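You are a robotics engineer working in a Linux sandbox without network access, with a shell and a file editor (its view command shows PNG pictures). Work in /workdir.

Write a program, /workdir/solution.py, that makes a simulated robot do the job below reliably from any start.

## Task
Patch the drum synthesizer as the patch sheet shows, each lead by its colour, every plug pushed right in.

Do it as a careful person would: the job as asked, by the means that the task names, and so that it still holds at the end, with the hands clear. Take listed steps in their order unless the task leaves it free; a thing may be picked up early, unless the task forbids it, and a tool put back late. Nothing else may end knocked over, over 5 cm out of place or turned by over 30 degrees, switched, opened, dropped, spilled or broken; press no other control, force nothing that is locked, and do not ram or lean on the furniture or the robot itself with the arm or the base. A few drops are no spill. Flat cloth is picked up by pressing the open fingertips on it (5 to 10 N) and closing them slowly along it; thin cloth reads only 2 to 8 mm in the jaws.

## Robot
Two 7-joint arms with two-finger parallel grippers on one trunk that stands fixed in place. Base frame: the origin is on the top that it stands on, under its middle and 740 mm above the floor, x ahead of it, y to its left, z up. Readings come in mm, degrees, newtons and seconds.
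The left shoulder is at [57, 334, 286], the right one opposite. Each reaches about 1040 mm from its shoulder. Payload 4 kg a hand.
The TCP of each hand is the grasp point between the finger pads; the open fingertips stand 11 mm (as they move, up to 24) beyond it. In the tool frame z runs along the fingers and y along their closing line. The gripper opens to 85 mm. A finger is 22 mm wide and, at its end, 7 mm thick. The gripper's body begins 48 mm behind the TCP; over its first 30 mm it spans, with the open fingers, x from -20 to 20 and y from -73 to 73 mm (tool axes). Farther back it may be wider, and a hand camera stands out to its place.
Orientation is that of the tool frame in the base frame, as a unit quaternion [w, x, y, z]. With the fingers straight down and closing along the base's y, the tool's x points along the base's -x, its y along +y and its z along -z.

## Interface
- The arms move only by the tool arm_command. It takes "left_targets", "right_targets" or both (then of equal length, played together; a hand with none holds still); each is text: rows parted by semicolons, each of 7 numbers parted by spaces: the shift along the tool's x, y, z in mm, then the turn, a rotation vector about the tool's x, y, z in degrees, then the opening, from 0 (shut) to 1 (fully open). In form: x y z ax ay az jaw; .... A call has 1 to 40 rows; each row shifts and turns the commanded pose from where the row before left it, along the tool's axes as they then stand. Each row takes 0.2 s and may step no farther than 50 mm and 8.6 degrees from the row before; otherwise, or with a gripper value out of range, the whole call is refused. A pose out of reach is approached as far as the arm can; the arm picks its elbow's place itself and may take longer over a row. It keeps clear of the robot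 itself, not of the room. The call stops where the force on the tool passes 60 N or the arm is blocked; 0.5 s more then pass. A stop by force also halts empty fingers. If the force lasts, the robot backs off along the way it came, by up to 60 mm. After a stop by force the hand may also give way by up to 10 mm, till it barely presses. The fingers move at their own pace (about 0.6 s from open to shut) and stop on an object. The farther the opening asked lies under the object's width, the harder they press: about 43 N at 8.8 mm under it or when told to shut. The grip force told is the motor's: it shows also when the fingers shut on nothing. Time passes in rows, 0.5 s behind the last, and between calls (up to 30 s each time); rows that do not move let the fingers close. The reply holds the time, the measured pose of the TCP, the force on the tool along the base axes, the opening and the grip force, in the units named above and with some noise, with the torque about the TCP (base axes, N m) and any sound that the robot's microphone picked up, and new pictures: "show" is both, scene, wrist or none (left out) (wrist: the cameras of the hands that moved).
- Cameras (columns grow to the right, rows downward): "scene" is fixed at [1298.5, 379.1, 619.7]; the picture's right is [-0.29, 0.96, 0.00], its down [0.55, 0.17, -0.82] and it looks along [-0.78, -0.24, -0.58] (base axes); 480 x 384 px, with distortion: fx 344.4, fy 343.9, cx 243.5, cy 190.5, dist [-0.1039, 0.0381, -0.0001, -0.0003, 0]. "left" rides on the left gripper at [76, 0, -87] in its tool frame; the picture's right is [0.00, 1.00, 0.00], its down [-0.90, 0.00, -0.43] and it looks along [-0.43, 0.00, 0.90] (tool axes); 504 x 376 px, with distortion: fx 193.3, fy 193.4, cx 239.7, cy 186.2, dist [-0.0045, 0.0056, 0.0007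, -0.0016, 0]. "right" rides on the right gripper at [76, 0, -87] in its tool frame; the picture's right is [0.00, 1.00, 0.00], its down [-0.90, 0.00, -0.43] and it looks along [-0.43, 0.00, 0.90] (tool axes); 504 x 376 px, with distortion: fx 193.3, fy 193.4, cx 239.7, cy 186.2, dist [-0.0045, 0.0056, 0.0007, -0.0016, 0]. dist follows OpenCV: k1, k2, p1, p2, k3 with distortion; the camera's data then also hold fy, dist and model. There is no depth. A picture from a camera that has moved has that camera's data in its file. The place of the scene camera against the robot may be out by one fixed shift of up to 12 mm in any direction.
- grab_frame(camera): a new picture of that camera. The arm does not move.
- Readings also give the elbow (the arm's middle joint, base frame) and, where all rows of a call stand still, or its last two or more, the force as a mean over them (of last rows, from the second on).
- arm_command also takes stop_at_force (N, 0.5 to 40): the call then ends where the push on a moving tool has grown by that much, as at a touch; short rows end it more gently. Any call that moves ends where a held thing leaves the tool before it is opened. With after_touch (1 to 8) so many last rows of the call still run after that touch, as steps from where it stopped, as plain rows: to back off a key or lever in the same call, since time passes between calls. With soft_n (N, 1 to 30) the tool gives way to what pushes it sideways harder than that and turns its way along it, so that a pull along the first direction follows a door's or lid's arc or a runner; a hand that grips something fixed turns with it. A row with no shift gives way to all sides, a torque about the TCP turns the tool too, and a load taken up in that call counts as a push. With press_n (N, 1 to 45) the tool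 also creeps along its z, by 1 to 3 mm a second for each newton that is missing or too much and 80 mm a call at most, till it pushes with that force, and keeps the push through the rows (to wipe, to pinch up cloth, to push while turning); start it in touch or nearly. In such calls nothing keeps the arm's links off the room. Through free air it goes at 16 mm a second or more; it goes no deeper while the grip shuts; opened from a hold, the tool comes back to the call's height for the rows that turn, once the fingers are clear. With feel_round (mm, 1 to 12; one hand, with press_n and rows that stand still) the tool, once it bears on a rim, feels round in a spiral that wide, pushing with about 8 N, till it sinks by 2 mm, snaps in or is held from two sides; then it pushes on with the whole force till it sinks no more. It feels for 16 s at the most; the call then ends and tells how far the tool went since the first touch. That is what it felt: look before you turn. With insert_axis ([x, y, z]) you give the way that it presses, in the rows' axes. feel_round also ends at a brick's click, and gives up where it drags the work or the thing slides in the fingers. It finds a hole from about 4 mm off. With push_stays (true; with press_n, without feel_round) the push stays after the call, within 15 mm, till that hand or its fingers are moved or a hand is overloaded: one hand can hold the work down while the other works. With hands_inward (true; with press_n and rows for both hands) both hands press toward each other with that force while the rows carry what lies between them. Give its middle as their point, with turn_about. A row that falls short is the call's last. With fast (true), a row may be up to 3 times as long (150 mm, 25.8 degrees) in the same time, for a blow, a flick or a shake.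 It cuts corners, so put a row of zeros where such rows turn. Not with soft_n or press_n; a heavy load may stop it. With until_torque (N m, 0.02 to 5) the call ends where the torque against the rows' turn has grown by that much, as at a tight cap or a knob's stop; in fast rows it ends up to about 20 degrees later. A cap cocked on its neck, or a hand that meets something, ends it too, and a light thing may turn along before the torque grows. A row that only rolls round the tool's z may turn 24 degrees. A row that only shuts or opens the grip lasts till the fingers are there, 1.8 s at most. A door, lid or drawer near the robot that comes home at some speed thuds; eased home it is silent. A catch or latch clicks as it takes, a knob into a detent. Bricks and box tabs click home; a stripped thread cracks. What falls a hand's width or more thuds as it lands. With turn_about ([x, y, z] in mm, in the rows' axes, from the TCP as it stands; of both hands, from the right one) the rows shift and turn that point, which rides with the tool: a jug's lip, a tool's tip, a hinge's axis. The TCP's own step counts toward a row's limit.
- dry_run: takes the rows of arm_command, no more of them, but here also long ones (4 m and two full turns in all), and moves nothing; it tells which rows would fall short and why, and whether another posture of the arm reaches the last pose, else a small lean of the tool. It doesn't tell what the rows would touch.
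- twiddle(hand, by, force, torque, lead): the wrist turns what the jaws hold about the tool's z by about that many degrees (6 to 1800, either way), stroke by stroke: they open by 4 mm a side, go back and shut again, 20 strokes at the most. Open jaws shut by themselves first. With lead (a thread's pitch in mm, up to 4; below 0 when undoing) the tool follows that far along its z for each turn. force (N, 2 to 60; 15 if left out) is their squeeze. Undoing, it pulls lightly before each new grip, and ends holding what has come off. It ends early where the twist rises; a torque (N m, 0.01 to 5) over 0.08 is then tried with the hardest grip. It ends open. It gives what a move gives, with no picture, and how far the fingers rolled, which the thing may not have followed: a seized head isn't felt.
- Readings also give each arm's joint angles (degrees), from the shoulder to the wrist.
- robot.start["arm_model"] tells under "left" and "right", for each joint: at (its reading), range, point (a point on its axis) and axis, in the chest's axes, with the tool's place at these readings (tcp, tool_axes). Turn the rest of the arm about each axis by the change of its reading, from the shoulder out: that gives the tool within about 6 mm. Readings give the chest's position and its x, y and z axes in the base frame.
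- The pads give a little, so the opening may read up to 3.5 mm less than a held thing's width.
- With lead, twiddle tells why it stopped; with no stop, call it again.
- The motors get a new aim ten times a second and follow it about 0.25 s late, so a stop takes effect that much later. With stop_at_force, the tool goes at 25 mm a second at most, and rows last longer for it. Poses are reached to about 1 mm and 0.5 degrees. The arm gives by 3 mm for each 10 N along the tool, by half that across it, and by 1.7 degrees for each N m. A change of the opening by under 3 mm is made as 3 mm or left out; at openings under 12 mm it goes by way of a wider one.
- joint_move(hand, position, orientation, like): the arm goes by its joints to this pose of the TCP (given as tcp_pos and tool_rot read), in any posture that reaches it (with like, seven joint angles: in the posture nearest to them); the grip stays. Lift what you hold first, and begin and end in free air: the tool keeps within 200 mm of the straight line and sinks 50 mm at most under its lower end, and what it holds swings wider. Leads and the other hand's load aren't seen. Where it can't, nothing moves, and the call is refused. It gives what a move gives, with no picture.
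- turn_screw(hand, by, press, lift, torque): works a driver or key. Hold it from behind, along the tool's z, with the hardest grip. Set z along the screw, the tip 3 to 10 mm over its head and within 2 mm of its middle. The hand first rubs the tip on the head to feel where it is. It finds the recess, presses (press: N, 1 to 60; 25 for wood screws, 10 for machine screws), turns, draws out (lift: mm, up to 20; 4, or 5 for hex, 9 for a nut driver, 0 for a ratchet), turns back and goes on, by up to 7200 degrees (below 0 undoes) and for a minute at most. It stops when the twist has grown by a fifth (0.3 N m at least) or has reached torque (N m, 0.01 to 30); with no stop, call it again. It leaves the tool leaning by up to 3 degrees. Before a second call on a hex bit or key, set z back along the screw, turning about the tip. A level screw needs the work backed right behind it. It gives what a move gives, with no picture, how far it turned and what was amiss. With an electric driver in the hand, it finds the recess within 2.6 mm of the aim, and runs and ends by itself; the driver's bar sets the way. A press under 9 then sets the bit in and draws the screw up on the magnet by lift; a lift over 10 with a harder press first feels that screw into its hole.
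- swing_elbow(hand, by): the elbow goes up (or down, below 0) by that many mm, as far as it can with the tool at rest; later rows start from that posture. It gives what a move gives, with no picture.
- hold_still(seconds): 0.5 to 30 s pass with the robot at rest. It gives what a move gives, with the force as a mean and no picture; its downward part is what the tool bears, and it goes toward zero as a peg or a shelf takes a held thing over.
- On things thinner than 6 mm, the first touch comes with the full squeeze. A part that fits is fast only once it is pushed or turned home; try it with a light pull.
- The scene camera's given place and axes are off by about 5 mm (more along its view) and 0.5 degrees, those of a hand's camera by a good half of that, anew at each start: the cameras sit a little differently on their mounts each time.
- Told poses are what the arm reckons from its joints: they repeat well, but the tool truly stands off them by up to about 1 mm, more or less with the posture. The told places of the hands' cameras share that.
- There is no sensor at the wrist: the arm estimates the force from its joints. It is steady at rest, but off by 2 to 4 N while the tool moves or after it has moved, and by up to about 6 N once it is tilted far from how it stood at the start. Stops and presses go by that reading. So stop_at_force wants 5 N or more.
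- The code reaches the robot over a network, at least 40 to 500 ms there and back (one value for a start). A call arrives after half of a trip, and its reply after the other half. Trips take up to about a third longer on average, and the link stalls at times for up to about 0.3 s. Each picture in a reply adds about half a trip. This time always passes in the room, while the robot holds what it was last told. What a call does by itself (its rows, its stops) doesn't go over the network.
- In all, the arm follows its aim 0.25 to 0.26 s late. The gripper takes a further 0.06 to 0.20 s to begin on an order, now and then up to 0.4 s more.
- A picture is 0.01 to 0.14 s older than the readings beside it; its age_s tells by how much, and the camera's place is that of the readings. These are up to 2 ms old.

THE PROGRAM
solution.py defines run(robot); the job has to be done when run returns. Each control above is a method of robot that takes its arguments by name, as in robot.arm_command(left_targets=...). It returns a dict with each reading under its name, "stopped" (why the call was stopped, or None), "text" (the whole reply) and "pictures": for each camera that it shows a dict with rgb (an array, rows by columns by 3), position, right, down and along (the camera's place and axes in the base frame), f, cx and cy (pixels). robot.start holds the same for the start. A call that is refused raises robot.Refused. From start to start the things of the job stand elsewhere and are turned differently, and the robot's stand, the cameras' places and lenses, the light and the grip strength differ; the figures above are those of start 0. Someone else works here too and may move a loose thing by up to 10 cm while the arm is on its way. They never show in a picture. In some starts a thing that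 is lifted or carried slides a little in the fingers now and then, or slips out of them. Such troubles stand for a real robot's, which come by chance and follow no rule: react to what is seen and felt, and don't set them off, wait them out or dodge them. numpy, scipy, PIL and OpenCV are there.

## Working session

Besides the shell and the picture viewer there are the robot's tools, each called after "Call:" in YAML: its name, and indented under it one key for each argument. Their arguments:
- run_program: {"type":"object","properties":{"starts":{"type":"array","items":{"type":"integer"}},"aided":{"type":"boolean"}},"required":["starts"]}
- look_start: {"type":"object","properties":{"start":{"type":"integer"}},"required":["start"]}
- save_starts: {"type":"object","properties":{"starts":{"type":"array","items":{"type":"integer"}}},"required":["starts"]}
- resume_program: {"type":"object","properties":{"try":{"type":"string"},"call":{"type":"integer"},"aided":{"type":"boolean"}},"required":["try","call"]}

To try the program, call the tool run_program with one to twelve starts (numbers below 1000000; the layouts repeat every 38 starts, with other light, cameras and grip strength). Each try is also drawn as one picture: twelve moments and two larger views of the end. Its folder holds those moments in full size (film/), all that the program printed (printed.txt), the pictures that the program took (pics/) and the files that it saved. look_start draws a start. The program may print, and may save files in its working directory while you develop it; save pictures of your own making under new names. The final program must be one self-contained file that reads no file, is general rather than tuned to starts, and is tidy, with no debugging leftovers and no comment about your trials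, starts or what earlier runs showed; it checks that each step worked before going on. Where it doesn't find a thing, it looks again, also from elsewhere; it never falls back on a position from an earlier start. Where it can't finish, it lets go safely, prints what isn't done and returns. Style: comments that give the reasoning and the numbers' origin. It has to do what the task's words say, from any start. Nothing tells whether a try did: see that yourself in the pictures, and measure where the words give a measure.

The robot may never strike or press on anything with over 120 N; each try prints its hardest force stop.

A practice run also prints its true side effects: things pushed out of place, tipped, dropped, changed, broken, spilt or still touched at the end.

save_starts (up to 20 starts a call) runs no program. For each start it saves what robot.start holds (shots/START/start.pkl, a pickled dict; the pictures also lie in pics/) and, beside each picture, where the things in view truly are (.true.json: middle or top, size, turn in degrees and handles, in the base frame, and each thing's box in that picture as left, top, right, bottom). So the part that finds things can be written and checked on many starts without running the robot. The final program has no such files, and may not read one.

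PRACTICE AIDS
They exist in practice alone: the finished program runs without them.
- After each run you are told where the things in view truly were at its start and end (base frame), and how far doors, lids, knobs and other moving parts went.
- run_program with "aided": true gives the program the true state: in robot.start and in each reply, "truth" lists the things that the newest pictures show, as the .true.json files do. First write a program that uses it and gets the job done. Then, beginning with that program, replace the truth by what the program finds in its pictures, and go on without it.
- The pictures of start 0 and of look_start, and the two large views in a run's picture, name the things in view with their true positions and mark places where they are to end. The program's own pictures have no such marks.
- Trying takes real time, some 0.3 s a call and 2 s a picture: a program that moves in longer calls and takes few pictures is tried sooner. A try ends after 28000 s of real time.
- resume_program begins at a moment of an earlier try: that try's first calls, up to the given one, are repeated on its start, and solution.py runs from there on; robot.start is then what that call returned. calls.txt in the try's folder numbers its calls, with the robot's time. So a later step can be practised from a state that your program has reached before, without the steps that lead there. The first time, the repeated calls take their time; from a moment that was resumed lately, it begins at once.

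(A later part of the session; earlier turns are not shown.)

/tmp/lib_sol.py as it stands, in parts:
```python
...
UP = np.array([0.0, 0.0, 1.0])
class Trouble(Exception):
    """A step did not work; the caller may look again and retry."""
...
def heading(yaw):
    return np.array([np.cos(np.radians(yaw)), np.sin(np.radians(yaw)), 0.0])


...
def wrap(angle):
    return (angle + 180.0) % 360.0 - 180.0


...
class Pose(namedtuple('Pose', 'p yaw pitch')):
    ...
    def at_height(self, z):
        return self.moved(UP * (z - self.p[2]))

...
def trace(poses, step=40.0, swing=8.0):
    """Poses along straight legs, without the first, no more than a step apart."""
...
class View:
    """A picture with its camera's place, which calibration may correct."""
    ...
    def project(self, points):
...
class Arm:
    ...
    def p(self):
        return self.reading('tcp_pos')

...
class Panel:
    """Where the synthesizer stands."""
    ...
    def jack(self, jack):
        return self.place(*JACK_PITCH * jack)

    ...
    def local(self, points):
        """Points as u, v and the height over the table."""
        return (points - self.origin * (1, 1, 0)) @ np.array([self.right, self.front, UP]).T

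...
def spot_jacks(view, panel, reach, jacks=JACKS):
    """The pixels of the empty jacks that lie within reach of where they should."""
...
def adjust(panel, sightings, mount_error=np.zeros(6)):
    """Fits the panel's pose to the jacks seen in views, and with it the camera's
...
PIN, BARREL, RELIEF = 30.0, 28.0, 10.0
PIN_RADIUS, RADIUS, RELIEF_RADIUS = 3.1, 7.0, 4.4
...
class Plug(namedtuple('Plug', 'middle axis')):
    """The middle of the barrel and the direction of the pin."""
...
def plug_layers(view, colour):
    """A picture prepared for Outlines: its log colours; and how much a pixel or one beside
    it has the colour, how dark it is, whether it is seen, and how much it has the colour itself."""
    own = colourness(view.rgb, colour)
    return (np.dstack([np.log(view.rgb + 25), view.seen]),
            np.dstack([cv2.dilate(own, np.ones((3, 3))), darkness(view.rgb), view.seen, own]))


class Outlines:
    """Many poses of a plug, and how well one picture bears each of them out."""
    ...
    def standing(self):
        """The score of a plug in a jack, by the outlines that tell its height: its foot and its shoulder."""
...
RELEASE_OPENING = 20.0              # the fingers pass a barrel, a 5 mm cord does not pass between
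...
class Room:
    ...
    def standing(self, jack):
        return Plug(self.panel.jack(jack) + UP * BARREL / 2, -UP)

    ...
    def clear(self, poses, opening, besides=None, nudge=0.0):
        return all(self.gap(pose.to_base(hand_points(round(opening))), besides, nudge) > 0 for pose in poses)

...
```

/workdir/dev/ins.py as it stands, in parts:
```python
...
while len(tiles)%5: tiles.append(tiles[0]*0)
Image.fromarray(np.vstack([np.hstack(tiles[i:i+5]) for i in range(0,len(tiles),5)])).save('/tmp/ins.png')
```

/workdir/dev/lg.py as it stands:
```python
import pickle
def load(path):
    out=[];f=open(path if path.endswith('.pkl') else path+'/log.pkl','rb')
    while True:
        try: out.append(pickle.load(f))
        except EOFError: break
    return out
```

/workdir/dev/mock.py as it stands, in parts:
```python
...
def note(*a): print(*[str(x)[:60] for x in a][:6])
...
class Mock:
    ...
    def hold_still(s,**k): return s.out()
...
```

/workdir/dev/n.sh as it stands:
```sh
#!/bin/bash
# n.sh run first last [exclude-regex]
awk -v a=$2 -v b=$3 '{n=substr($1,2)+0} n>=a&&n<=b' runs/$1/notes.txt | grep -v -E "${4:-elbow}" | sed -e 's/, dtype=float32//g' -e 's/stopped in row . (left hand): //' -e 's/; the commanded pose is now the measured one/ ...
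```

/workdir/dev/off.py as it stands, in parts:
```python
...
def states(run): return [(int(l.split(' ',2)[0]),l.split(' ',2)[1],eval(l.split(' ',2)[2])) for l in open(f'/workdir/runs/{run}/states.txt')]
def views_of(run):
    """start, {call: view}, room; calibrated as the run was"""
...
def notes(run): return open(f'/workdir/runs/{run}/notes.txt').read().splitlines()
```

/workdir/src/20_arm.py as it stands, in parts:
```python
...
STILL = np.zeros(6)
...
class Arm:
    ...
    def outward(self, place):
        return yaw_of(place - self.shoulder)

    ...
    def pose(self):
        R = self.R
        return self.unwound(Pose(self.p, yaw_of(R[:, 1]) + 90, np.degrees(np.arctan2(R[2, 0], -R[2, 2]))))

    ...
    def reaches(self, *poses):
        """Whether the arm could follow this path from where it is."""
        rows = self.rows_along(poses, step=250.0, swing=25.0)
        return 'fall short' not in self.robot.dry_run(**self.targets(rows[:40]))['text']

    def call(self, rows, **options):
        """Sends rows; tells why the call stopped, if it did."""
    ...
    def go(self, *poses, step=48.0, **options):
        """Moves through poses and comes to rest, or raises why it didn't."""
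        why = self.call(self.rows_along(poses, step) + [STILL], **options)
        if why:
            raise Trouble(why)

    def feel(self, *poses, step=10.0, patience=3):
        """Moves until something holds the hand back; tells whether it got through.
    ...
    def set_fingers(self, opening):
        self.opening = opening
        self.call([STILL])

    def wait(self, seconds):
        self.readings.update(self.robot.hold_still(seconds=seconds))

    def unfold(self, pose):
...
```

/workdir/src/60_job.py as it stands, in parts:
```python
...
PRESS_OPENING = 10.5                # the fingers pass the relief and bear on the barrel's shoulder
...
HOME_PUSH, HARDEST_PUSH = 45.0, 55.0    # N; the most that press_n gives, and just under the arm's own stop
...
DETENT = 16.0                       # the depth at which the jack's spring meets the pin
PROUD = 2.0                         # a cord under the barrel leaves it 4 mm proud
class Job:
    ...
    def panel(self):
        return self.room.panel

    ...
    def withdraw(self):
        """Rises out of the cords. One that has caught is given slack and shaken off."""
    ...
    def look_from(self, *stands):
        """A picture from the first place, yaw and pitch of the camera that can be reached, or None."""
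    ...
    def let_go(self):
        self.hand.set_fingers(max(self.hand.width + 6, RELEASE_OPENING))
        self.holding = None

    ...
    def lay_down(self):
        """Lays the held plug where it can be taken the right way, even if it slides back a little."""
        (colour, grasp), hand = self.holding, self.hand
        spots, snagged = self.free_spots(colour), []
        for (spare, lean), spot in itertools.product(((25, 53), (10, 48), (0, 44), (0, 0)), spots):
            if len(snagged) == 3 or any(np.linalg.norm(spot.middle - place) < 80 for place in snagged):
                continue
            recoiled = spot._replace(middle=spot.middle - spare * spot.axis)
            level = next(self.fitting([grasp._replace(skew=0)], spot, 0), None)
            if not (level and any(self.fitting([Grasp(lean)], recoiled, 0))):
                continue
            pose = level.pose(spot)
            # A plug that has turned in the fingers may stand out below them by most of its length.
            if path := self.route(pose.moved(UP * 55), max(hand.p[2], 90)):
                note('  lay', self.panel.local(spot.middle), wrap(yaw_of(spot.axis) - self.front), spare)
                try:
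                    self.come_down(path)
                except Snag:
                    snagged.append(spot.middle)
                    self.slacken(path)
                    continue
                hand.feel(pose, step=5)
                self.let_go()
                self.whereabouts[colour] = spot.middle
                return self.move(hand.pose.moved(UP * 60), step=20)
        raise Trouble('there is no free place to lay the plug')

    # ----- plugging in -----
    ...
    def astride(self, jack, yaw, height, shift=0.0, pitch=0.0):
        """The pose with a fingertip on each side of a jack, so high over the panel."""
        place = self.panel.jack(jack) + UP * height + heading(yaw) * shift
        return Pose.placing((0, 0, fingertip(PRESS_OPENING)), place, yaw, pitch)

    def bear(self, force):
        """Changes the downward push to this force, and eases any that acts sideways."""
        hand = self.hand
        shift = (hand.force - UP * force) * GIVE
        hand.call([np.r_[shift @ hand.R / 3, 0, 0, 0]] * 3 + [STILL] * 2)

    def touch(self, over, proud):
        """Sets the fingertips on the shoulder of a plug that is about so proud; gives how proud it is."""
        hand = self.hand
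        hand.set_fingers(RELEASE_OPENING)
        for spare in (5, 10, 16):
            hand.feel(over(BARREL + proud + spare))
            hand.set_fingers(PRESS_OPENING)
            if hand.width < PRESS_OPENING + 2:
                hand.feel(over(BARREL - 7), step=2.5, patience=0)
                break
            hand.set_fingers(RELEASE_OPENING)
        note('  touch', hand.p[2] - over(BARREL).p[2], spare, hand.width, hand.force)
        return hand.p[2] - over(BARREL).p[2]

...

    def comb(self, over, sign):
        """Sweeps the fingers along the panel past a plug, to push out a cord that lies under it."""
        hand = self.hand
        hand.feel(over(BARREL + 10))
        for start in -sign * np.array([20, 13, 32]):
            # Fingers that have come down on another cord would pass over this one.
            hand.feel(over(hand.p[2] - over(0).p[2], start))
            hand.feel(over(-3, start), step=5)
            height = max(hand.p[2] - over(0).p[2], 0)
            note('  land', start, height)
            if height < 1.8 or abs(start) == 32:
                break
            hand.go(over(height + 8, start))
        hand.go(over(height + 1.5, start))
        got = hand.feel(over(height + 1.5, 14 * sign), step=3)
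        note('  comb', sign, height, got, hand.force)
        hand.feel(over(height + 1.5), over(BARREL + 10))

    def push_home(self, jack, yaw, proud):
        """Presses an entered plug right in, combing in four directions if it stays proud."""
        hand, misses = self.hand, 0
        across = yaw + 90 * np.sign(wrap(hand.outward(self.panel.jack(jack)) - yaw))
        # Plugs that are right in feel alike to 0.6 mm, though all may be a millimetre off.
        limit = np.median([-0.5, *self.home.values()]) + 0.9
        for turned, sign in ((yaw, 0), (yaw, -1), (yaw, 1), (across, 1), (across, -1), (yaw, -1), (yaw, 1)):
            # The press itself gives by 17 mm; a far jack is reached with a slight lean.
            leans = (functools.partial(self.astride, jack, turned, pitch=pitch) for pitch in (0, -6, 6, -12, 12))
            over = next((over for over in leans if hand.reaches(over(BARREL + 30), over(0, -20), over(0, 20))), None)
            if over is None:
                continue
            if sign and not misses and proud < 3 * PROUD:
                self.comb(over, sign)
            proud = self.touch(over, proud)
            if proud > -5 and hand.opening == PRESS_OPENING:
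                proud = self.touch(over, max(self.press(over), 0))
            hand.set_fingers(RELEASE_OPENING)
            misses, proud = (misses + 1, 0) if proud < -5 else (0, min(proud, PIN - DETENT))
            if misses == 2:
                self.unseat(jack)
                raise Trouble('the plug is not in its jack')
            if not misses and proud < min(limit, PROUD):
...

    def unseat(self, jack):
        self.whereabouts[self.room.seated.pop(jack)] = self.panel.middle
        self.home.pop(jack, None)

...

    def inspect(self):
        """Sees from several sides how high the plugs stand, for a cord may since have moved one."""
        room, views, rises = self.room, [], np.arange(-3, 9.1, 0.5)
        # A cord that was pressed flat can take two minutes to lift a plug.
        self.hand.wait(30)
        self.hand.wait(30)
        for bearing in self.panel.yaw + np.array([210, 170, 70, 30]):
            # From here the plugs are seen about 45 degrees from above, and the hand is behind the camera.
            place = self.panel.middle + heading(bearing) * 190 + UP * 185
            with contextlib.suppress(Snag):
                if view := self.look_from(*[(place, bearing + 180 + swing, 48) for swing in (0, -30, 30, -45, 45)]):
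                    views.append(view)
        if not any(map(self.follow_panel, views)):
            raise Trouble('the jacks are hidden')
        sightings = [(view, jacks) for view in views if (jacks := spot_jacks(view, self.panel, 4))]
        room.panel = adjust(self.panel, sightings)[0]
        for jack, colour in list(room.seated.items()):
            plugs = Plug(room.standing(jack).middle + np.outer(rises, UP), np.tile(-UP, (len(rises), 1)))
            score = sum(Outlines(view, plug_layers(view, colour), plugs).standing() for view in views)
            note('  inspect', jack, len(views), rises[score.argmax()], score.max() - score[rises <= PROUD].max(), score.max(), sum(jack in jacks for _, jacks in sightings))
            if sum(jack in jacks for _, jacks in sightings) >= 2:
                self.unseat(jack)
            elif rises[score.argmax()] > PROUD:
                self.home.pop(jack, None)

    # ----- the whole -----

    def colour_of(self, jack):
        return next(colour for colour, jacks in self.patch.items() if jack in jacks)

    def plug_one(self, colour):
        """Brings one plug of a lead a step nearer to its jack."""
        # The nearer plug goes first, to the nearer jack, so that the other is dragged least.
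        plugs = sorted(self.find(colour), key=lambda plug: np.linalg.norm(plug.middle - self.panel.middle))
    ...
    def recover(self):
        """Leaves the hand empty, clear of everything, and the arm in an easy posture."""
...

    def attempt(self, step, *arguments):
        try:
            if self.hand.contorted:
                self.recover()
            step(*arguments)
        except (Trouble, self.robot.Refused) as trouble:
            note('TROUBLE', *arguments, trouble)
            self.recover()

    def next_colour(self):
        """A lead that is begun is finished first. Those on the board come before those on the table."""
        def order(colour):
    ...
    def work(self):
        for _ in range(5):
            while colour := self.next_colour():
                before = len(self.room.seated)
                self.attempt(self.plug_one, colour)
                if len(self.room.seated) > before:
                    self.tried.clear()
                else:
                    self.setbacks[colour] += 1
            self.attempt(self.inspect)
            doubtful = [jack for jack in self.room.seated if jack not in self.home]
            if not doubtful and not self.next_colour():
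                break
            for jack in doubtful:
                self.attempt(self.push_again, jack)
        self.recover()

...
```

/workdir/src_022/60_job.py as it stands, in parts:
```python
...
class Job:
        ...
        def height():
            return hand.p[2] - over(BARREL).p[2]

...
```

```bash
cd /workdir; grep -n "=== inspect" runs/024_start28/notes.txt; dev/n.sh 024_start28 735 830 "elbow|inspect|boost" 150 | head -34; echo; dev/n.sh 024_start6 480 800 "elbow|follow|held" 190 | head -40
```

```text
225:#707 1335s === inspect
278:#824 1652s === inspect
#737 1462s unfold from [666.7 325.3 325.5] [163.9 -58.4 145.3 16.1 7.4 116. 104.7]
#738 1471s unfolded [599.1 125. 399.6] [ 11.2 28.1 -10.8 54.9 -1.7 84. 26.5]
#746 1488s stop F [676.5 221.9 122.6] -135.33 -0.68 [ 0.3 -0.1 2.6] to [674.9 216.4 106.5]
#746 1488s touch 9.10 5 11.20 [ 0.3 -0.1 2.6]
#748 1491s press 8.70 3.50 [4.2 5.1] [-13.3 4.7 44.4] 
#754 1501s stop F [676.6 220.4 119.3] -134.98 -0.88 [2.1 1.6 1.1] to [674.9 216.4 127.1]
#760 1520s stop F [676.4 216.6 123.4] -134.87 0.11 [-0.3 1. 3.6] to [674.9 216.4 106.5]
#760 1520s touch 9.90 5 10.80 [-0.3 1. 3.6]
#766 1525s stop F [675.7 216.7 121.5] -135.33 -0.26 [-0.9 -0.4 2.5] to [674.9 216.4 106.5]
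#766 1525s touch 8.00 5 11.20 [-0.9 -0.4 2.5]
#768 1528s press 8.30 3.50 [1.7 1. ] [-16.4 4.6 45.1] 
#774 1538s stop F [673.9 217.3 117.5] -135.44 -0.76 [ 0.7 -0.4 1. ] to [674.9 216.4 126.5]
#780 1556s stop F [676.1 216.2 121.4] -135.33 -0.19 [-0.1 0.9 2. ] to [674.9 216.4 106.5]
#780 1556s touch 7.90 5 11.20 [-0.1 0.9 2. ]
#786 1562s stop F [675.2 216.5 121.4] -135.48 -0.04 [ 0.5 -0.3 3.7] to [674.9 216.4 106.5]
#786 1562s touch 7.90 5 10.30 [ 0.5 -0.3 3.7]
#788 1566s press 7.90 3.50 [1.4 0.1] [-15.6 4.1 43.6] 
#794 1575s stop F [674. 217.7 117.7] -135.33 -0.19 [0.7 0. 1.6] to [674.9 216.4 126.3]
#800 1594s stop F [675.5 216. 121.2] -135.33 -0.00 [-1.7 -0.6 2.5] to [674.9 216.4 106.5]
#800 1594s touch 7.70 5 10.80 [-1.7 -0.6 2.5]
#806 1605s stop F [676.5 216.4 122.6] -45.13 0.32 [1.2 1.1 2.2] to [674.9 216.4 106.5]
#806 1605s touch 9.10 5 8.80 [1.2 1.1 2.2]
#808 1608s press 8.50 3.50 [ 1.3 -1.1] [-17. 3.8 44.9] 
#814 1617s stop F [673.1 218. 113.1] -45.28 -0.11 [-0.2 1.3 2.8] to [674.9 216.4 126.9]
#820 1637s stop F [676.5 216.8 113.3] -45.28 0.27 [ 1.3 -0.6 1.7] to [674.9 216.4 106.5]
#820 1637s touch -0.20 5 11.20 [ 1.3 -0.6 1.7]

#484 850s stop F [741. 163.9 112.7] -139.04 -0.11 [-1.4 0. -0.3] to [740.7 164.3 106.5]
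#484 850s touch -0.80 5 10.60 [-1.4 0. -0.3]
#489 861s === step red
#498 871s seen red [(6.0, ([249., -95., 7.]), 4, -1, ([2.8, 2.9])), (5.8, ([ 284., -142., 7.]), 5, -1, ([2.8, 2.8]))]
#500 871s plan direct 0 Grasp(lean=58, skew=-10, flipped=False, handle='barrel', bite=(6.486182950336712))
#504 880s take red [249. -93.7 7.3] [ 75.2 -65.9 1.8] [ 0.7 -0.6 0. ] [2.7]
#507 885s grip 14.10 34.0 6.42 [-0.2 -0.3 0.2] [-1.5 -2.4 1.5]
#510 888s carry (1, 0) -125.00 190.00 0 []
#526 922s stop F [565.6 187. 124.3] -140.74 0.15 [-1. -0.8 0.3] to [564.7 187.4 106.5]
#526 922s touch 10.80 5 10.60 [-1. -0.8 0.3]
#528 926s press 9.70 8.00 [ 1.4 -0.3] [-13.2 0.5 45.3] 
#529 927s boost -0.60 8.00 [-1.2 -0.6 0.8] heard: snap the force on the tool passed its limit at 60 N (the readings are from after the stop)
#537 947s stop F [565. 187.3 112.4] -140.74 0.25 [-0.9 -0.6 -0.3] to [564.7 187.4 106.5]
#537 947s touch -1.10 5 10.60 [-0.9 -0.6 -0.3]
#541 958s === step red
#550 969s seen red [(6.6, ([292., -83., 9.]), 93, -2, ([3.2, 3.2]))]
#554 969s plan barrel 0 Grasp(lean=20, skew=0, flipped=True, handle='barrel', bite=(9.0))
#558 978s take red [291.4 -82.8 9.3] [69.3 72. 3.7] [-0. -0.8 -0. ] [3.]
#561 984s grip 14.10 33.9 8.65 [-0.5 0.5 0.4] [-1.4 0.1 -1.4]
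#696 987s TROUBLE red there is no free place to lay the plug
```

```bash
cd /workdir; cat > dev/mkins.py <<'E'
exec(open('/workdir/dev/off.py').read())
out=[]
for run in sys.argv[2:]:
    st,B,room=views_of(run);S=states(run);N=notes(run)
    for i,(n,col,d) in enumerate(S):
        if col!='inspect': continue
        ends=[int(l.split()[0][1:]) for l in N if l.startswith('#') and l.split()[2]=='inspect' and int(l.split()[0][1:])>n]
        if not ends: continue
        vs=[B[m] for m in B if n<m<=min(ends)];P=Panel(*d['panel'])
        sight=[(v,js) for v in vs if (js:=spot_jacks(v,P,4))];P=adjust(P,sight)[0];H={}
        for v in vs:
            for t in v.truth or []:
                if 'plug' in t['name']:
                    u,w,z=P.local(np.array(t['centre']));H[round(u/56),round(w/46)]=z-65
        if run=='023_start4' and n==0: H[3,3]=3.5
        for j,c in d['seated'].items():
            V=[]
            for v in vs:
                uv=v.project(P.jack(j)+UP*14);x0,y0=max(int(uv[0])-45,0),max(int(uv[1])-45,0);lens={k:x for k,x in v.lens.items() if k!='rgb'};lens['cx']-=x0;lens['cy']-=y0
                if v.rgb[y0:y0+90,x0:x0+90].size: V.append(dict(name=v.name,lens=lens,mount=v.mount,position=v.position,axes=v.axes,rgb=v.rgb[y0:y0+90,x0:x0+90].copy(),seen=v.seen[y0:y0+90,x0:x0+90].copy()))
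            out.append(dict(run=run,call=n,jack=j,colour=c,h=H.get(j,0),place=P.jack(j),views=V))
pickle.dump(out,open(sys.argv[1],'wb'));print(len(out),sum(c['h']>1 for c in out))
E
python dev/mkins.py /tmp/ins24.pkl 023_start4 $(ls runs | grep 024_)
cat > dev/i3.py <<'E'
exec(open('/workdir/dev/off.py').read())
def icases(path='/tmp/ins24.pkl'):
    for c in pickle.load(open(path,'rb')):
        c['v']=[]
        for d in c['views']: v=View.__new__(View);v.__dict__=d;c['v'].append(v)
        yield c
E
cat > /tmp/i4.py <<'E'
exec(open('/workdir/dev/i3.py').read())
from PIL import Image
rises=np.arange(-7,9.1,.5);rows=[]
for c in icases():
    plugs=Plug(c['place']+UP*14+np.outer(rises,UP),np.tile(-UP,(len(rises),1)))
    S=np.array([Outlines(v,plug_layers(v,c['colour']),plugs).standing() for v in c['v']]);b=rises[S.sum(0).argmax()]
    if abs(b-c['h'])>2:
        print(c['run'],c['call'],c['jack'],c['h'],b,rises[S.argmax(1)],S.max(1))
        t=[]
        for v in c['v']:
            uv=v.project(c['place']+UP*18);M=np.array([[3,0,70-3*uv[0]],[0,3,70-3*uv[1]]],float)
            im=cv2.warpAffine(np.clip(v.rgb,0,255).astype(np.uint8),M,(140,140),flags=cv2.INTER_CUBIC)
            for h in (0,28,38): p=M[:,:2]@v.project(c['place']+UP*h)+M[:,2];cv2.circle(im,tuple(p.round().astype(int)),1,(255,0,255),-1)
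            t.append(im)
        while len(t)<4: t.append(t[0]*0)
        im=np.hstack(t);cv2.putText(im,f"{c['run'][4:]} {c['jack']} {b}",(2,12),0,.45,(255,255,0));rows.append(im)
rows=rows[:16]
while len(rows)%2: rows.append(rows[0]*0)
Image.fromarray(np.vstack([np.hstack(rows[i:i+2]) for i in range(0,len(rows),2)])).save('/tmp/ins.png')
E
python /tmp/i4.py
```

```text
180 3
023_start4 0 (2, 1) 0.0 -2.5 [-2.5  1.5 -2.5] [0.9 0.7 0.9]
023_start4 0 (3, 0) 0.0 -4.5 [-3.5  2.   7.5] [1.1 0.5 0.6]
023_start4 339 (2, 1) 0.0 -2.5 [-2.5  1.5  0.  -2.5] [0.9 0.7 0.8 0.7]
024_start1 759 (3, 1) 0.0 -2.5 [-2.5  9.  -0.5  8.5] [0.7 0.9 0.9 0.6]
024_start1 759 (1, 1) 0.0 3.5 [0.  1.  3.5 3. ] [1.1 1.  0.9 0.7]
024_start1 759 (3, 0) 0.0 -4.0 [-3.5 -7.  -4.5  2.5] [1.1 0.4 1.  0.6]
024_start1 812 (3, 0) 0.0 -4.0 [-3.5 -7.   0.   4. ] [1.  0.6 1.2 0.6]
024_start10 721 (3, 0) 0.0 -3.5 [-3.  3. -4. -7.] [1.  0.3 0.5 0.5]
024_start2 922 (2, 0) 0.0 -2.5 [-3.  -2.5  0.  -7. ] [0.5 0.7 0.9 0.7]
024_start28 707 (2, 1) 0.0 -2.5 [-3.  -2.5  1.   3. ] [0.8 0.3 0.7 0.8]
024_start28 707 (3, 1) 0.0 2.5 [-3.   4.   1.5  8.5] [0.7 1.1 0.8 0.5]
024_start28 824 (2, 1) 0.0 -3.0 [-2.5 -3.   2.   1.5] [0.8 0.4 0.6 0.9]
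024_start3 737 (2, 0) 0.0 3.0 [7.5 4.  1.5 1. ] [0.4 0.6 1.1 1. ]
024_start3 737 (3, 1) 0.0 -3.5 [-3.5  4.   0.  -3.5] [0.6 0.9 1.1 0.6]
024_start3 737 (3, 0) 0.0 -4.0 [-6.  0. -3. -1.] [1.1 0.4 1.2 0.7]
024_start31 790 (3, 1) 0.0 -3.0 [-3.  0. -3.  0.] [0.8 1.2 1.  1.1]
024_start31 790 (3, 0) 0.0 -7.0 [-7.  -5.5 -3.5  0.5] [1.3 0.6 0.4 0.6]
024_start5 736 (3, 1) 0.0 -3.5 [-3.5  9.  -3.5  1. ] [0.6 1.  0.7 1.1]
```

View /tmp/ins.png

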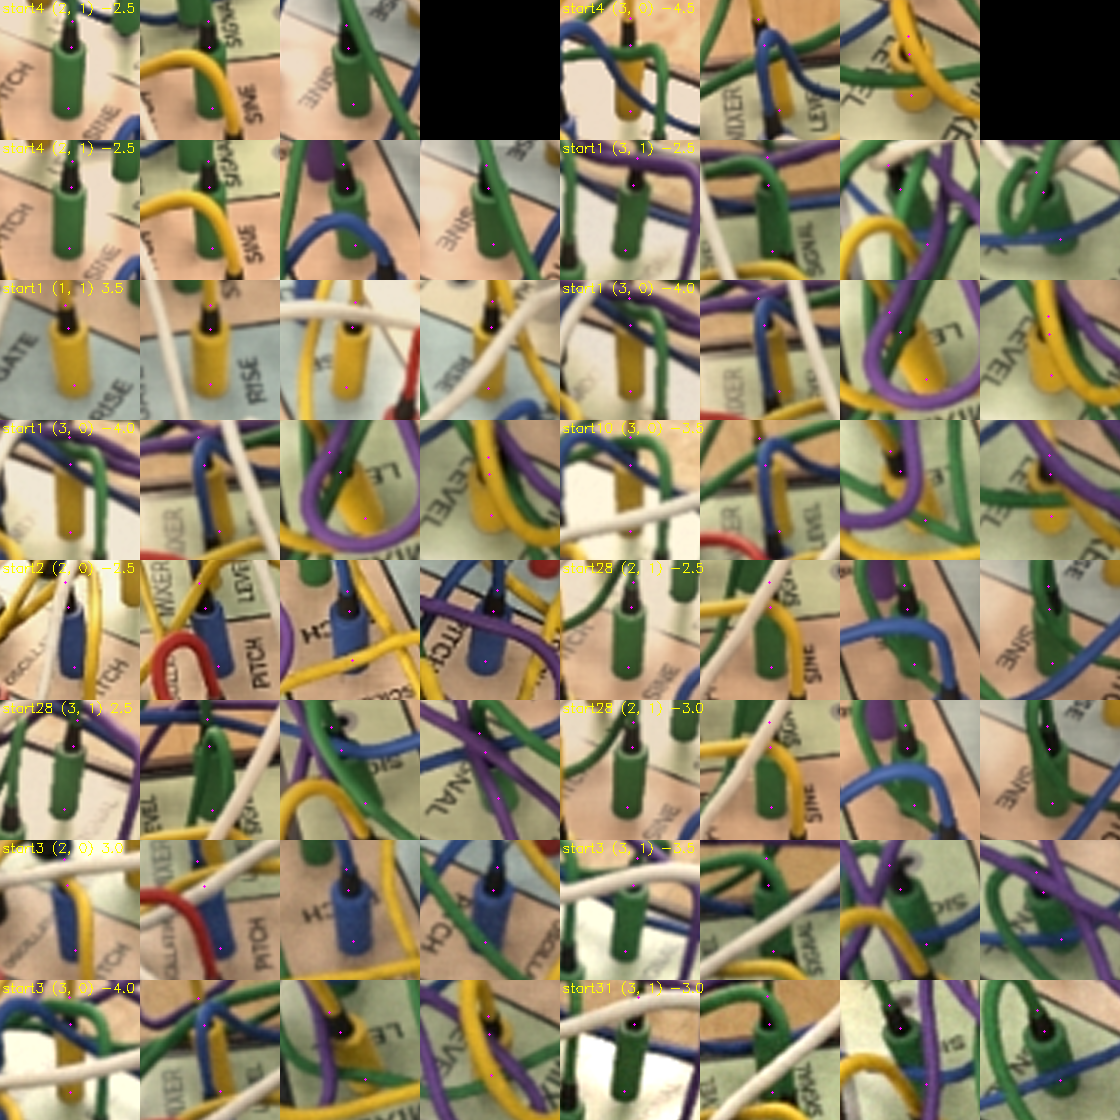

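```bash
cd /workdir; cat > /tmp/i5.py <<'E'
exec(open('/workdir/dev/i3.py').read())
np.set_printoptions(precision=2)
rises=np.arange(-7,9.1,.5);H=[];P=[];Q=[]
for c in icases():
    plugs=Plug(c['place']+UP*14+np.outer(rises,UP),np.tile(-UP,(len(rises),1)))
    S=sum(Outlines(v,plug_layers(v,c['colour']),plugs).standing() for v in c['v'])
    m=lambda o:S[rises>=3+o].max()-S[(rises>=-1+o)&(rises<=1.5+o)].max()
    if c['h']>1: P.append(m(0))
    else: H.append(m(0));Q.append(m(-4))
print('home top',np.sort(H)[::-1][:10]);print('proud',P);print('shifted',np.percentile(Q,[1,5,10,25,50]),np.mean(np.array(Q)>0.1))
E
python /tmp/i5.py
```

```text
home top [ 0.06  0.06  0.04 -0.07 -0.07 -0.07 -0.11 -0.12 -0.14 -0.14]
proud [np.float32(0.30676413), np.float32(0.1560576), np.float32(0.5187309)]
shifted [-0.38 -0.17  0.05  0.29  0.71] 0.8813559322033898
```

```bash
cd /workdir; rm -rf src_024; cp -r src src_024; python - <<'E'
def sub(path,old,new):
    s=open(path).read(); assert s.count(old)==1,(path,old[:60],s.count(old))
    open(path,'w').write(s.replace(old,new))
def between(path,a,b,new):
    s=open(path).read();i=s.index(a);j=s.index(b,i) if b else len(s)
    open(path,'w').write(s[:i]+new+s[j:])
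J='src/60_job.py';A='src/20_arm.py'
sub(A,'''        self.readings.update(self.robot.hold_still(seconds=seconds))
''','''        for left in range(seconds, 0, -30):
            self.readings.update(self.robot.hold_still(seconds=min(left, 30)))
''')
between(J,'    def touch(','    def comb(','''    def touch(self, over, proud, wait=0):
        """Sets the fingertips on the shoulder of a plug that is about so proud, after
        leaving it alone for some seconds; gives how proud it is."""
        hand = self.hand
        for spare in (5, 10, 16):
            hand.set_fingers(RELEASE_OPENING)
            hand.feel(over(BARREL + max(proud, 0) + spare))
            hand.wait(wait if spare == 5 else 0)
            hand.set_fingers(PRESS_OPENING)
            # Fingers that stay wider apart have met the barrel or a cord.
            if hand.width < PRESS_OPENING + 2:
                hand.feel(over(BARREL - 7), step=2.5, patience=0)
                break
        note('  touch', self.height(over) - BARREL, spare, wait, hand.width, hand.force)
        return self.height(over) - BARREL

    def press(self, over):
        """Presses on the shoulder that the fingertips rest on; tells whether they did rest on one."""
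        hand = self.hand
        if hand.width >= PRESS_OPENING + 2:
            return False
        # Shut on the relief, the fingertips cannot be wedged off the narrow shoulder.
        hand.set_fingers(0)
        if hand.width < 2 * RELIEF_RADIUS - 3:
            note('  no relief', hand.width)
            return False
        hand.call([STILL] * 7, press_n=HOME_PUSH)
        note('  press', self.height(over) - BARREL, hand.width, (hand.p - over(0).p)[:2], hand.force, hand.heard)
        for _ in range(3):
            if self.height(over) > BARREL + 2.5 * PROUD:
                self.bear(HARDEST_PUSH)
                note('  boost', self.height(over) - BARREL, hand.width, hand.force, hand.heard, hand.readings['stopped'])
        self.bear(3)
        return True

''')
between(J,'    def comb(','    def unseat(','''    def comb(self, over, sign):
        """Sweeps the fingers along the panel past a plug, to push out a cord that lies under it."""
        hand = self.hand
        hand.feel(over(BARREL + 10))
        for start in (20, 13, 32):
            hand.feel(over(self.height(over), -sign * start))
            hand.feel(over(-3, -sign * start), step=5)
            level = max(self.height(over), 0) + 1.5
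            # Fingers that have come down on another cord would pass over this one.
            if level < 3.3 or start == 32:
                break
            hand.go(over(level + 6, -sign * start))
        hand.go(over(level, -sign * start))
        hand.feel(over(level, sign * 14), step=3)
        note('  comb', sign, level, start, hand.force)
        hand.feel(over(level), over(BARREL + 10))

    def push_home(self, jack, yaw, proud):
        """Presses an entered plug right in, combing in four directions if it stays proud.

        A loop that the hand has pushed aside leans on the pin, and the barrel takes it
        down. So such a cord mostly lies ahead of the hand, and seldom behind it.
        """
        hand, misses = self.hand, 0
        across = yaw + 90 * np.sign(wrap(hand.outward(self.panel.jack(jack)) - yaw))
        # Plugs that are right in feel alike to 0.5 mm, though all may be a millimetre off.
        usual = np.median(list(self.home.values()) or 0.5)
        rounds = (yaw, 0), (yaw, -1), (across, -1), (across, 1), (yaw, 1), (yaw, -1), (across, -1)
        for tolerance, (turned, sign) in zip(np.linspace(0.9, 1.8, len(rounds)), rounds):
            # The press itself gives by 17 mm; a far jack is reached with a slight lean.
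            leans = (functools.partial(self.astride, jack, turned, pitch=pitch) for pitch in (0, -6, 6, -12, 12))
            over = next((over for over in leans if hand.reaches(over(BARREL + 30), over(0, -20), over(0, 20))), None)
            if over is None:
                continue
            if sign and not misses and proud < 3 * PROUD:
                self.comb(over, sign)
            proud = self.touch(over, proud)
            # A cord under the barrel is pressed flat, but lifts it again: mostly within seconds.
            if proud > -5 and self.press(over):
                proud = self.touch(over, self.height(over) - BARREL, wait=12)
                if 0.4 < proud - usual < tolerance:
                    proud = self.touch(over, proud, wait=60)
            hand.set_fingers(RELEASE_OPENING)
            misses, proud = (misses + 1, 0) if proud <= -5 else (0, min(proud, PIN - DETENT))
            if misses == 2:
                self.unseat(jack)
                raise Trouble('the plug is not in its jack')
            if not misses and proud - usual < tolerance:
                self.home[jack] = proud
                break
        hand.feel(self.astride(jack, yaw, BARREL + 15))
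        self.withdraw()

''')
sub(J,'''    def bear(self, force):''','''    def height(self, over):
        """How high the fingertips are over the panel; over gives the poses astride a jack."""
        return self.hand.p[2] - over(0).p[2]

    def bear(self, force):''')
between(J,'    def inspect(','    # ----- the whole','''    def inspect(self):
        """Sees from several sides how high the plugs stand, for a cord may since have lifted one."""
        room, views, rises = self.room, [], np.arange(-1, 9.1, 0.5)
        self.hand.wait(60)
        for bearing in self.panel.yaw + np.array([210, 170, 70, 30]):
            # From here the plugs are seen about 45 degrees from above, and the hand is beside the loops.
            place = self.panel.middle + heading(bearing) * 190 + UP * 185
            with contextlib.suppress(Trouble):
                if view := self.look_from(*[(place, bearing + 180 + swing, 48) for swing in (0, -30, 30, -45, 45)]):
                    views.append(view)
        if not any(map(self.follow_panel, views)):
            raise Trouble('the jacks are hidden')
        sightings = [(view, jacks) for view in views if (jacks := spot_jacks(view, self.panel, 4))]
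        room.panel = adjust(self.panel, sightings)[0]
        for jack, colour in list(room.seated.items()):
            plugs = Plug(room.standing(jack).middle + np.outer(rises, UP), np.tile(-UP, (len(rises), 1)))
            score = sum(Outlines(view, plug_layers(view, colour), plugs).standing() for view in views)
            note('  inspect', jack, len(views), rises[score.argmax()], score[rises >= PROUD + 1].max() - score[rises < PROUD].max(), score.max(), sum(jack in jacks for _, jacks in sightings))
            if sum(jack in jacks for _, jacks in sightings) >= 2:
                self.unseat(jack)
            # Cords that cross a plug can make it seem proud by up to 0.06 of the score.
            elif score[rises >= PROUD + 1].max() > score[rises < PROUD].max() + 0.1:
                self.home.pop(jack, None)

''')
sub(J,'''            step(*arguments)
        except (Trouble, self.robot.Refused) as trouble:
            note('TROUBLE', *arguments, trouble)
            self.recover()
''','''            step(*arguments)
            return True
        except (Trouble, self.robot.Refused) as trouble:
            note('TROUBLE', *arguments, trouble)
            self.recover()
            return False
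''')
sub(J,'''    def attempt(self, step, *arguments):
''','''    def attempt(self, step, *arguments):
        """Tells whether a step got through; if not, the hand is made ready for the next."""
''')
sub(J,'''            self.attempt(self.inspect)
            doubtful = [jack for jack in self.room.seated if jack not in self.home]
            if not doubtful and not self.next_colour():
''','''            seen = self.attempt(self.inspect)
            doubtful = [jack for jack in self.room.seated if jack not in self.home]
            if seen and not doubtful and not self.next_colour():
''')
sub(J,'''        raise Trouble('there is no free place to lay the plug')
''','''        # Where no place will do, it is lowered on the spot, so that it does not fall.
        way = trace([hand.pose, hand.pose.at_height(0)], 5)
        if way := list(itertools.takewhile(lambda pose: self.room.clear([pose], RELEASE_OPENING), way)):
            hand.feel(way[-1], step=5)
        self.whereabouts[colour] = hand.p
        self.let_go()
        raise Trouble('there is no free place to lay the plug')
''')
E
sed -n '/def recover/,$p' src/60_job.py; for r in 1 7 2 8; do grep -B6 TROUBLE runs/024_start$r/notes.txt | grep -v elbow | sed -e 's/, dtype=float32//g' -e 's/  */ /g' | cut -c1-210; echo; done
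```

```text
    def recover(self):
        """Leaves the hand empty, clear of everything, and the arm in an easy posture."""
        hand = self.hand
        if self.holding:
            try:
                self.check_grip()
                self.lay_down()
            except (Trouble, self.robot.Refused) as trouble:
                note('  recover', trouble)
                self.let_go()
        # A move by the joints strays from the straight way, so it begins as high as can be, and never in a cord.
        with contextlib.suppress(Trouble, self.robot.Refused):
            self.withdraw()
            if hand.reaches(hand.pose.at_height(HIGH_Z)):
                self.move(hand.pose.at_height(HIGH_Z))
        if not hand.stopped_by_force:
            note('  unfold from', hand.p, hand.reading('joint angles'))
            hand.unfold(Pose(self.panel.place(50, 60, HIGH_Z), self.front, 15))
            note('  unfolded', hand.p, hand.reading('joint angles'))

    def attempt(self, step, *arguments):
        """Tells whether a step got through; if not, the hand is made ready for the next."""
        try:
            if self.hand.contorted:
                self.recover()
            step(*arguments)
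            return True
        except (Trouble, self.robot.Refused) as trouble:
            note('TROUBLE', *arguments, trouble)
            self.recover()
            return False

    def next_colour(self):
        """A lead that is begun is finished first. Those on the board come before those on the table."""
        def order(colour):
            u = self.panel.local(self.whereabouts.get(colour, self.panel.place(1000, 0)))[0]
            return self.setbacks[colour] // 5, len(self.open_jacks(colour)), u > 0, abs(u)

        todo = [colour for colour in self.patch if self.open_jacks(colour) and self.setbacks[colour] < 10]
        return min(todo, key=order, default=None)

    def prepare(self):
        self.survey()
        self.take_stock()

    def work(self):
        for _ in range(5):
            while colour := self.next_colour():
                before = len(self.room.seated)
                self.attempt(self.plug_one, colour)
                if len(self.room.seated) > before:
                    self.tried.clear()
                else:
                    self.setbacks[colour] += 1
            seen = self.attempt(self.inspect)
            doubtful = [jack for jack in self.room.seated if jack not in self.home]
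            if seen and not doubtful and not self.next_colour():
                break
            for jack in doubtful:
                self.attempt(self.push_again, jack)
        self.recover()

    def shortfalls(self):
        return [f'the {colour} plug in module {jack[0] + 1}, jack {jack[1] + 1} is '
                + ('not right in' if jack in self.room.seated else 'missing')
                for colour, jacks in self.patch.items() for jack in jacks if jack not in self.home]


def run(robot):
    job = Job(robot)
    try:
        job.prepare()
    except (Trouble, robot.Refused) as trouble:
        print(f'Nothing is patched: {trouble}.')
        return
    job.work()
    shortfalls = job.shortfalls()
    print(f'Not done: {"; ".join(shortfalls)}.' if shortfalls else 'Every lead is patched.')
#661 1401s seen white [(5.7, ([366., 53., 10.]), 86, 3, ([3.1, 2.9]))]
#664 1401s plan direct 0 Grasp(lean=63, skew=0, flipped=False, handle='barrel', bite=(9.0))
#669 1418s take white [367.2 53.1 9.9] [76.7 63.9 -5.2] [ 0.8 0.8 -0.1] [2.7]
#671 1423s stop (left hand): the force on the tool changed by as much [792. 359. 34.1] 39.92 57.35 [2.2 1.8 2.7] to [790.1 354.9 22.8]
#672 1425s TROUBLE white the hand did not get down

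#596 1200s stop (left hand): the force on the tool changed by as much [664.5 89.4 112.5] -146.76 -0.25 [ 0.9 -0.1 3.2] to [663.9 89.6 106.5]
#596 1200s touch -1.00 5 10.80 [ 0.9 -0.1 3.2]
#600 1213s === step white
#613 1237s seen white [(6.0, ([371., 33., 7.]), 99, 1, ([3.5, 3.2]))]
#615 1237s plan direct 0 Grasp(lean=63, skew=0, flipped=False, handle='barrel', bite=(6.709640542416739))
#619 1252s take white [373.5 31.8 7.3] [65.5 75.6 -2.5] [ 1.1 2.9 -0.1] [2.8]
#619 1252s TROUBLE white there is no room for the hand

#703 1377s === step white
#739 1405s seen white [(4.0, ([180., 113., 71.]), -100, -15, ([1.5, 2.1]))]
#788 1405s plan relief 0 Grasp(lean=20, skew=0, flipped=True, handle='relief', bite=(5.8719084627019145))
#791 1423s take white [184.4 116.8 70.1] [-73.3 -63.1 25.6] [ 5.7 1. -1.4] [2.]
#793 1428s TROUBLE white the hand did not get down

#804 1700s seen white [(3.6, ([180., 155., 69.]), -92, -3, ([1.4, 1. ]))]
#853 1700s plan barrel 0 Grasp(lean=0, skew=-28, flipped=True, handle='barrel', bite=(6.447130089149166))
#855 1729s stop reach, approached as far as the arm can: row 1 (row 1 [733.9 129.2 149.2] 15.29 -2.22 [-1.1 -0.9 0. ] to [734.9 128.6 146.7]
#857 1730s take white [184.5 157.7 68.4] [-62.8 -77.7 4.9] [ 5. 1.6 -0.2] [1.6]
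#858 1732s stop reach, approached as far as the arm can: row 1 (row 1 [733.7 129.2 146.9] 15.30 -2.70 [-1. 0.4 1. ] to [739.9 130.4 110.7]
#861 1738s grip 0.00 31.7 5.89 [0.1 0.1 0.5] [0.3 1.1 0.1]
#862 1740s TROUBLE white the plug is not in the fingers
```

```bash
cd /workdir; for r in 2 8; do grep -E "stock" runs/024_start$r/notes.txt | cut -c1-420;  awk '/step white/{f=1} f' runs/024_start$r/notes.txt | grep -E "===|seen|plan|TROUBLE|take" | head -12 | sed -e 's/, dtype=float32//g' -e 's/  */ /g' | cut -c1-210; echo; done; cat dev/pics.py
```

```text
#28 44s stock {'red': [[299.0, -54.0], [326.0, -107.0]], 'white': [[384.0, -80.0], [416.0, -130.0]], 'yellow': [[-275.0, 145.0], [-238.0, 100.0]], 'blue': [[-125.0, 145.0], [-87.0, 100.0]], 'green': [[-200.0, 145.0], [-162.0, 100.0]], 'purple': [[-349.0, 145.0], [-311.0, 99.0]]}
#703 1377s === step white
#739 1405s seen white [(4.0, ([180., 113., 71.]), -100, -15, ([1.5, 2.1]))]
#788 1405s plan relief 0 Grasp(lean=20, skew=0, flipped=True, handle='relief', bite=(5.8719084627019145))
#791 1423s take white [184.4 116.8 70.1] [-73.3 -63.1 25.6] [ 5.7 1. -1.4] [2.]
#793 1428s TROUBLE white the hand did not get down
#799 1450s === step white
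#825 1508s seen white [(5.4, ([384., -85., 7.]), 8, 0, ([3.1, 3.3])), (5.2, ([ 416., -135., 7.]), 8, -1, ([2.9, 3.3]))]
#827 1508s plan direct 0 Grasp(lean=63, skew=0, flipped=False, handle='barrel', bite=(6.417733080202346))
#831 1516s take white [384. -83.7 7.1] [ 82.7 -56.2 -0.4] [ 0.9 -0.7 -0. ] [3.1]
#870 1598s === step white
#879 1609s seen white [(6.1, ([359., -0., 9.]), 101, 7, ([3.3, 3.2]))]
#881 1609s plan direct 0 Grasp(lean=63, skew=10, flipped=False, handle='barrel', bite=(8.194808416403971))

#29 57s stock {'red': [[297.0, -39.0], [337.0, -82.0]], 'white': [[391.0, -92.0]], 'yellow': [[-275.0, 146.0], [-238.0, 100.0]], 'blue': [[-87.0, 100.0], [-125.0, 146.0]], 'green': [[-200.0, 145.0], [-162.0, 100.0]], 'purple': [[-349.0, 145.0], [-311.0, 100.0]]}
#747 1614s === step white
#804 1700s seen white [(3.6, ([180., 155., 69.]), -92, -3, ([1.4, 1. ]))]
#853 1700s plan barrel 0 Grasp(lean=0, skew=-28, flipped=True, handle='barrel', bite=(6.447130089149166))
#857 1730s take white [184.5 157.7 68.4] [-62.8 -77.7 4.9] [ 5. 1.6 -0.2] [1.6]
#862 1740s TROUBLE white the plug is not in the fingers
#868 1769s === step white
#898 1850s seen white [(4.9, ([389., -97., 7.]), 2, 0, ([2.7, 2.8]))]
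#900 1850s plan direct 0 Grasp(lean=63, skew=0, flipped=False, handle='barrel', bite=(6.386766369898682))
#905 1860s take white [389.5 -96.3 7.1] [ 72.3 -69.1 -0.5] [ 0.6 -0.3 -0. ] [2.7]
#945 1954s === step white
#954 1967s seen white [(5.8, ([365., 10., 8.]), 100, 4, ([3.2, 3. ]))]
#956 1967s plan direct 0 Grasp(lean=58, skew=0, flipped=False, handle='barrel', bite=(7.480077387815819))

import sys;sys.path.insert(0,'/workdir/dev')
from lg import load
import cv2,numpy as np
# pics.py run first last [cols scale] : montage of pictures by call number; or run list a,b,c
run=sys.argv[1];L=load('/workdir/runs/'+run)
if ',' in sys.argv[2]: idx=[int(x) for x in sys.argv[2].split(',') if x];rest=sys.argv[3:]
else: idx=range(int(sys.argv[2]),min(len(L),int(sys.argv[3])+1));rest=sys.argv[4:]
cols,sc=(int(rest[0]),float(rest[1])) if rest else (4,0.95);ims=[]
for i in idx:
    n,k,r=L[i]
    for name,p in r.get('pictures',{}).items():
        c=np.zeros((384,504,3),np.uint8);im=p['rgb'][:,:,::-1];c[:im.shape[0],:im.shape[1]]=im
        c=cv2.resize(c,None,fx=sc,fy=sc,interpolation=cv2.INTER_CUBIC);cv2.putText(c,f'{i} {name}',(5,18),0,0.55,(0,255,255),2);ims.append(c)
while len(ims)%cols: ims.append(ims[0]*0)
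cv2.imwrite('/workdir/v/a.png',np.vstack([np.hstack(ims[i:i+cols]) for i in range(0,len(ims),cols)]))
```

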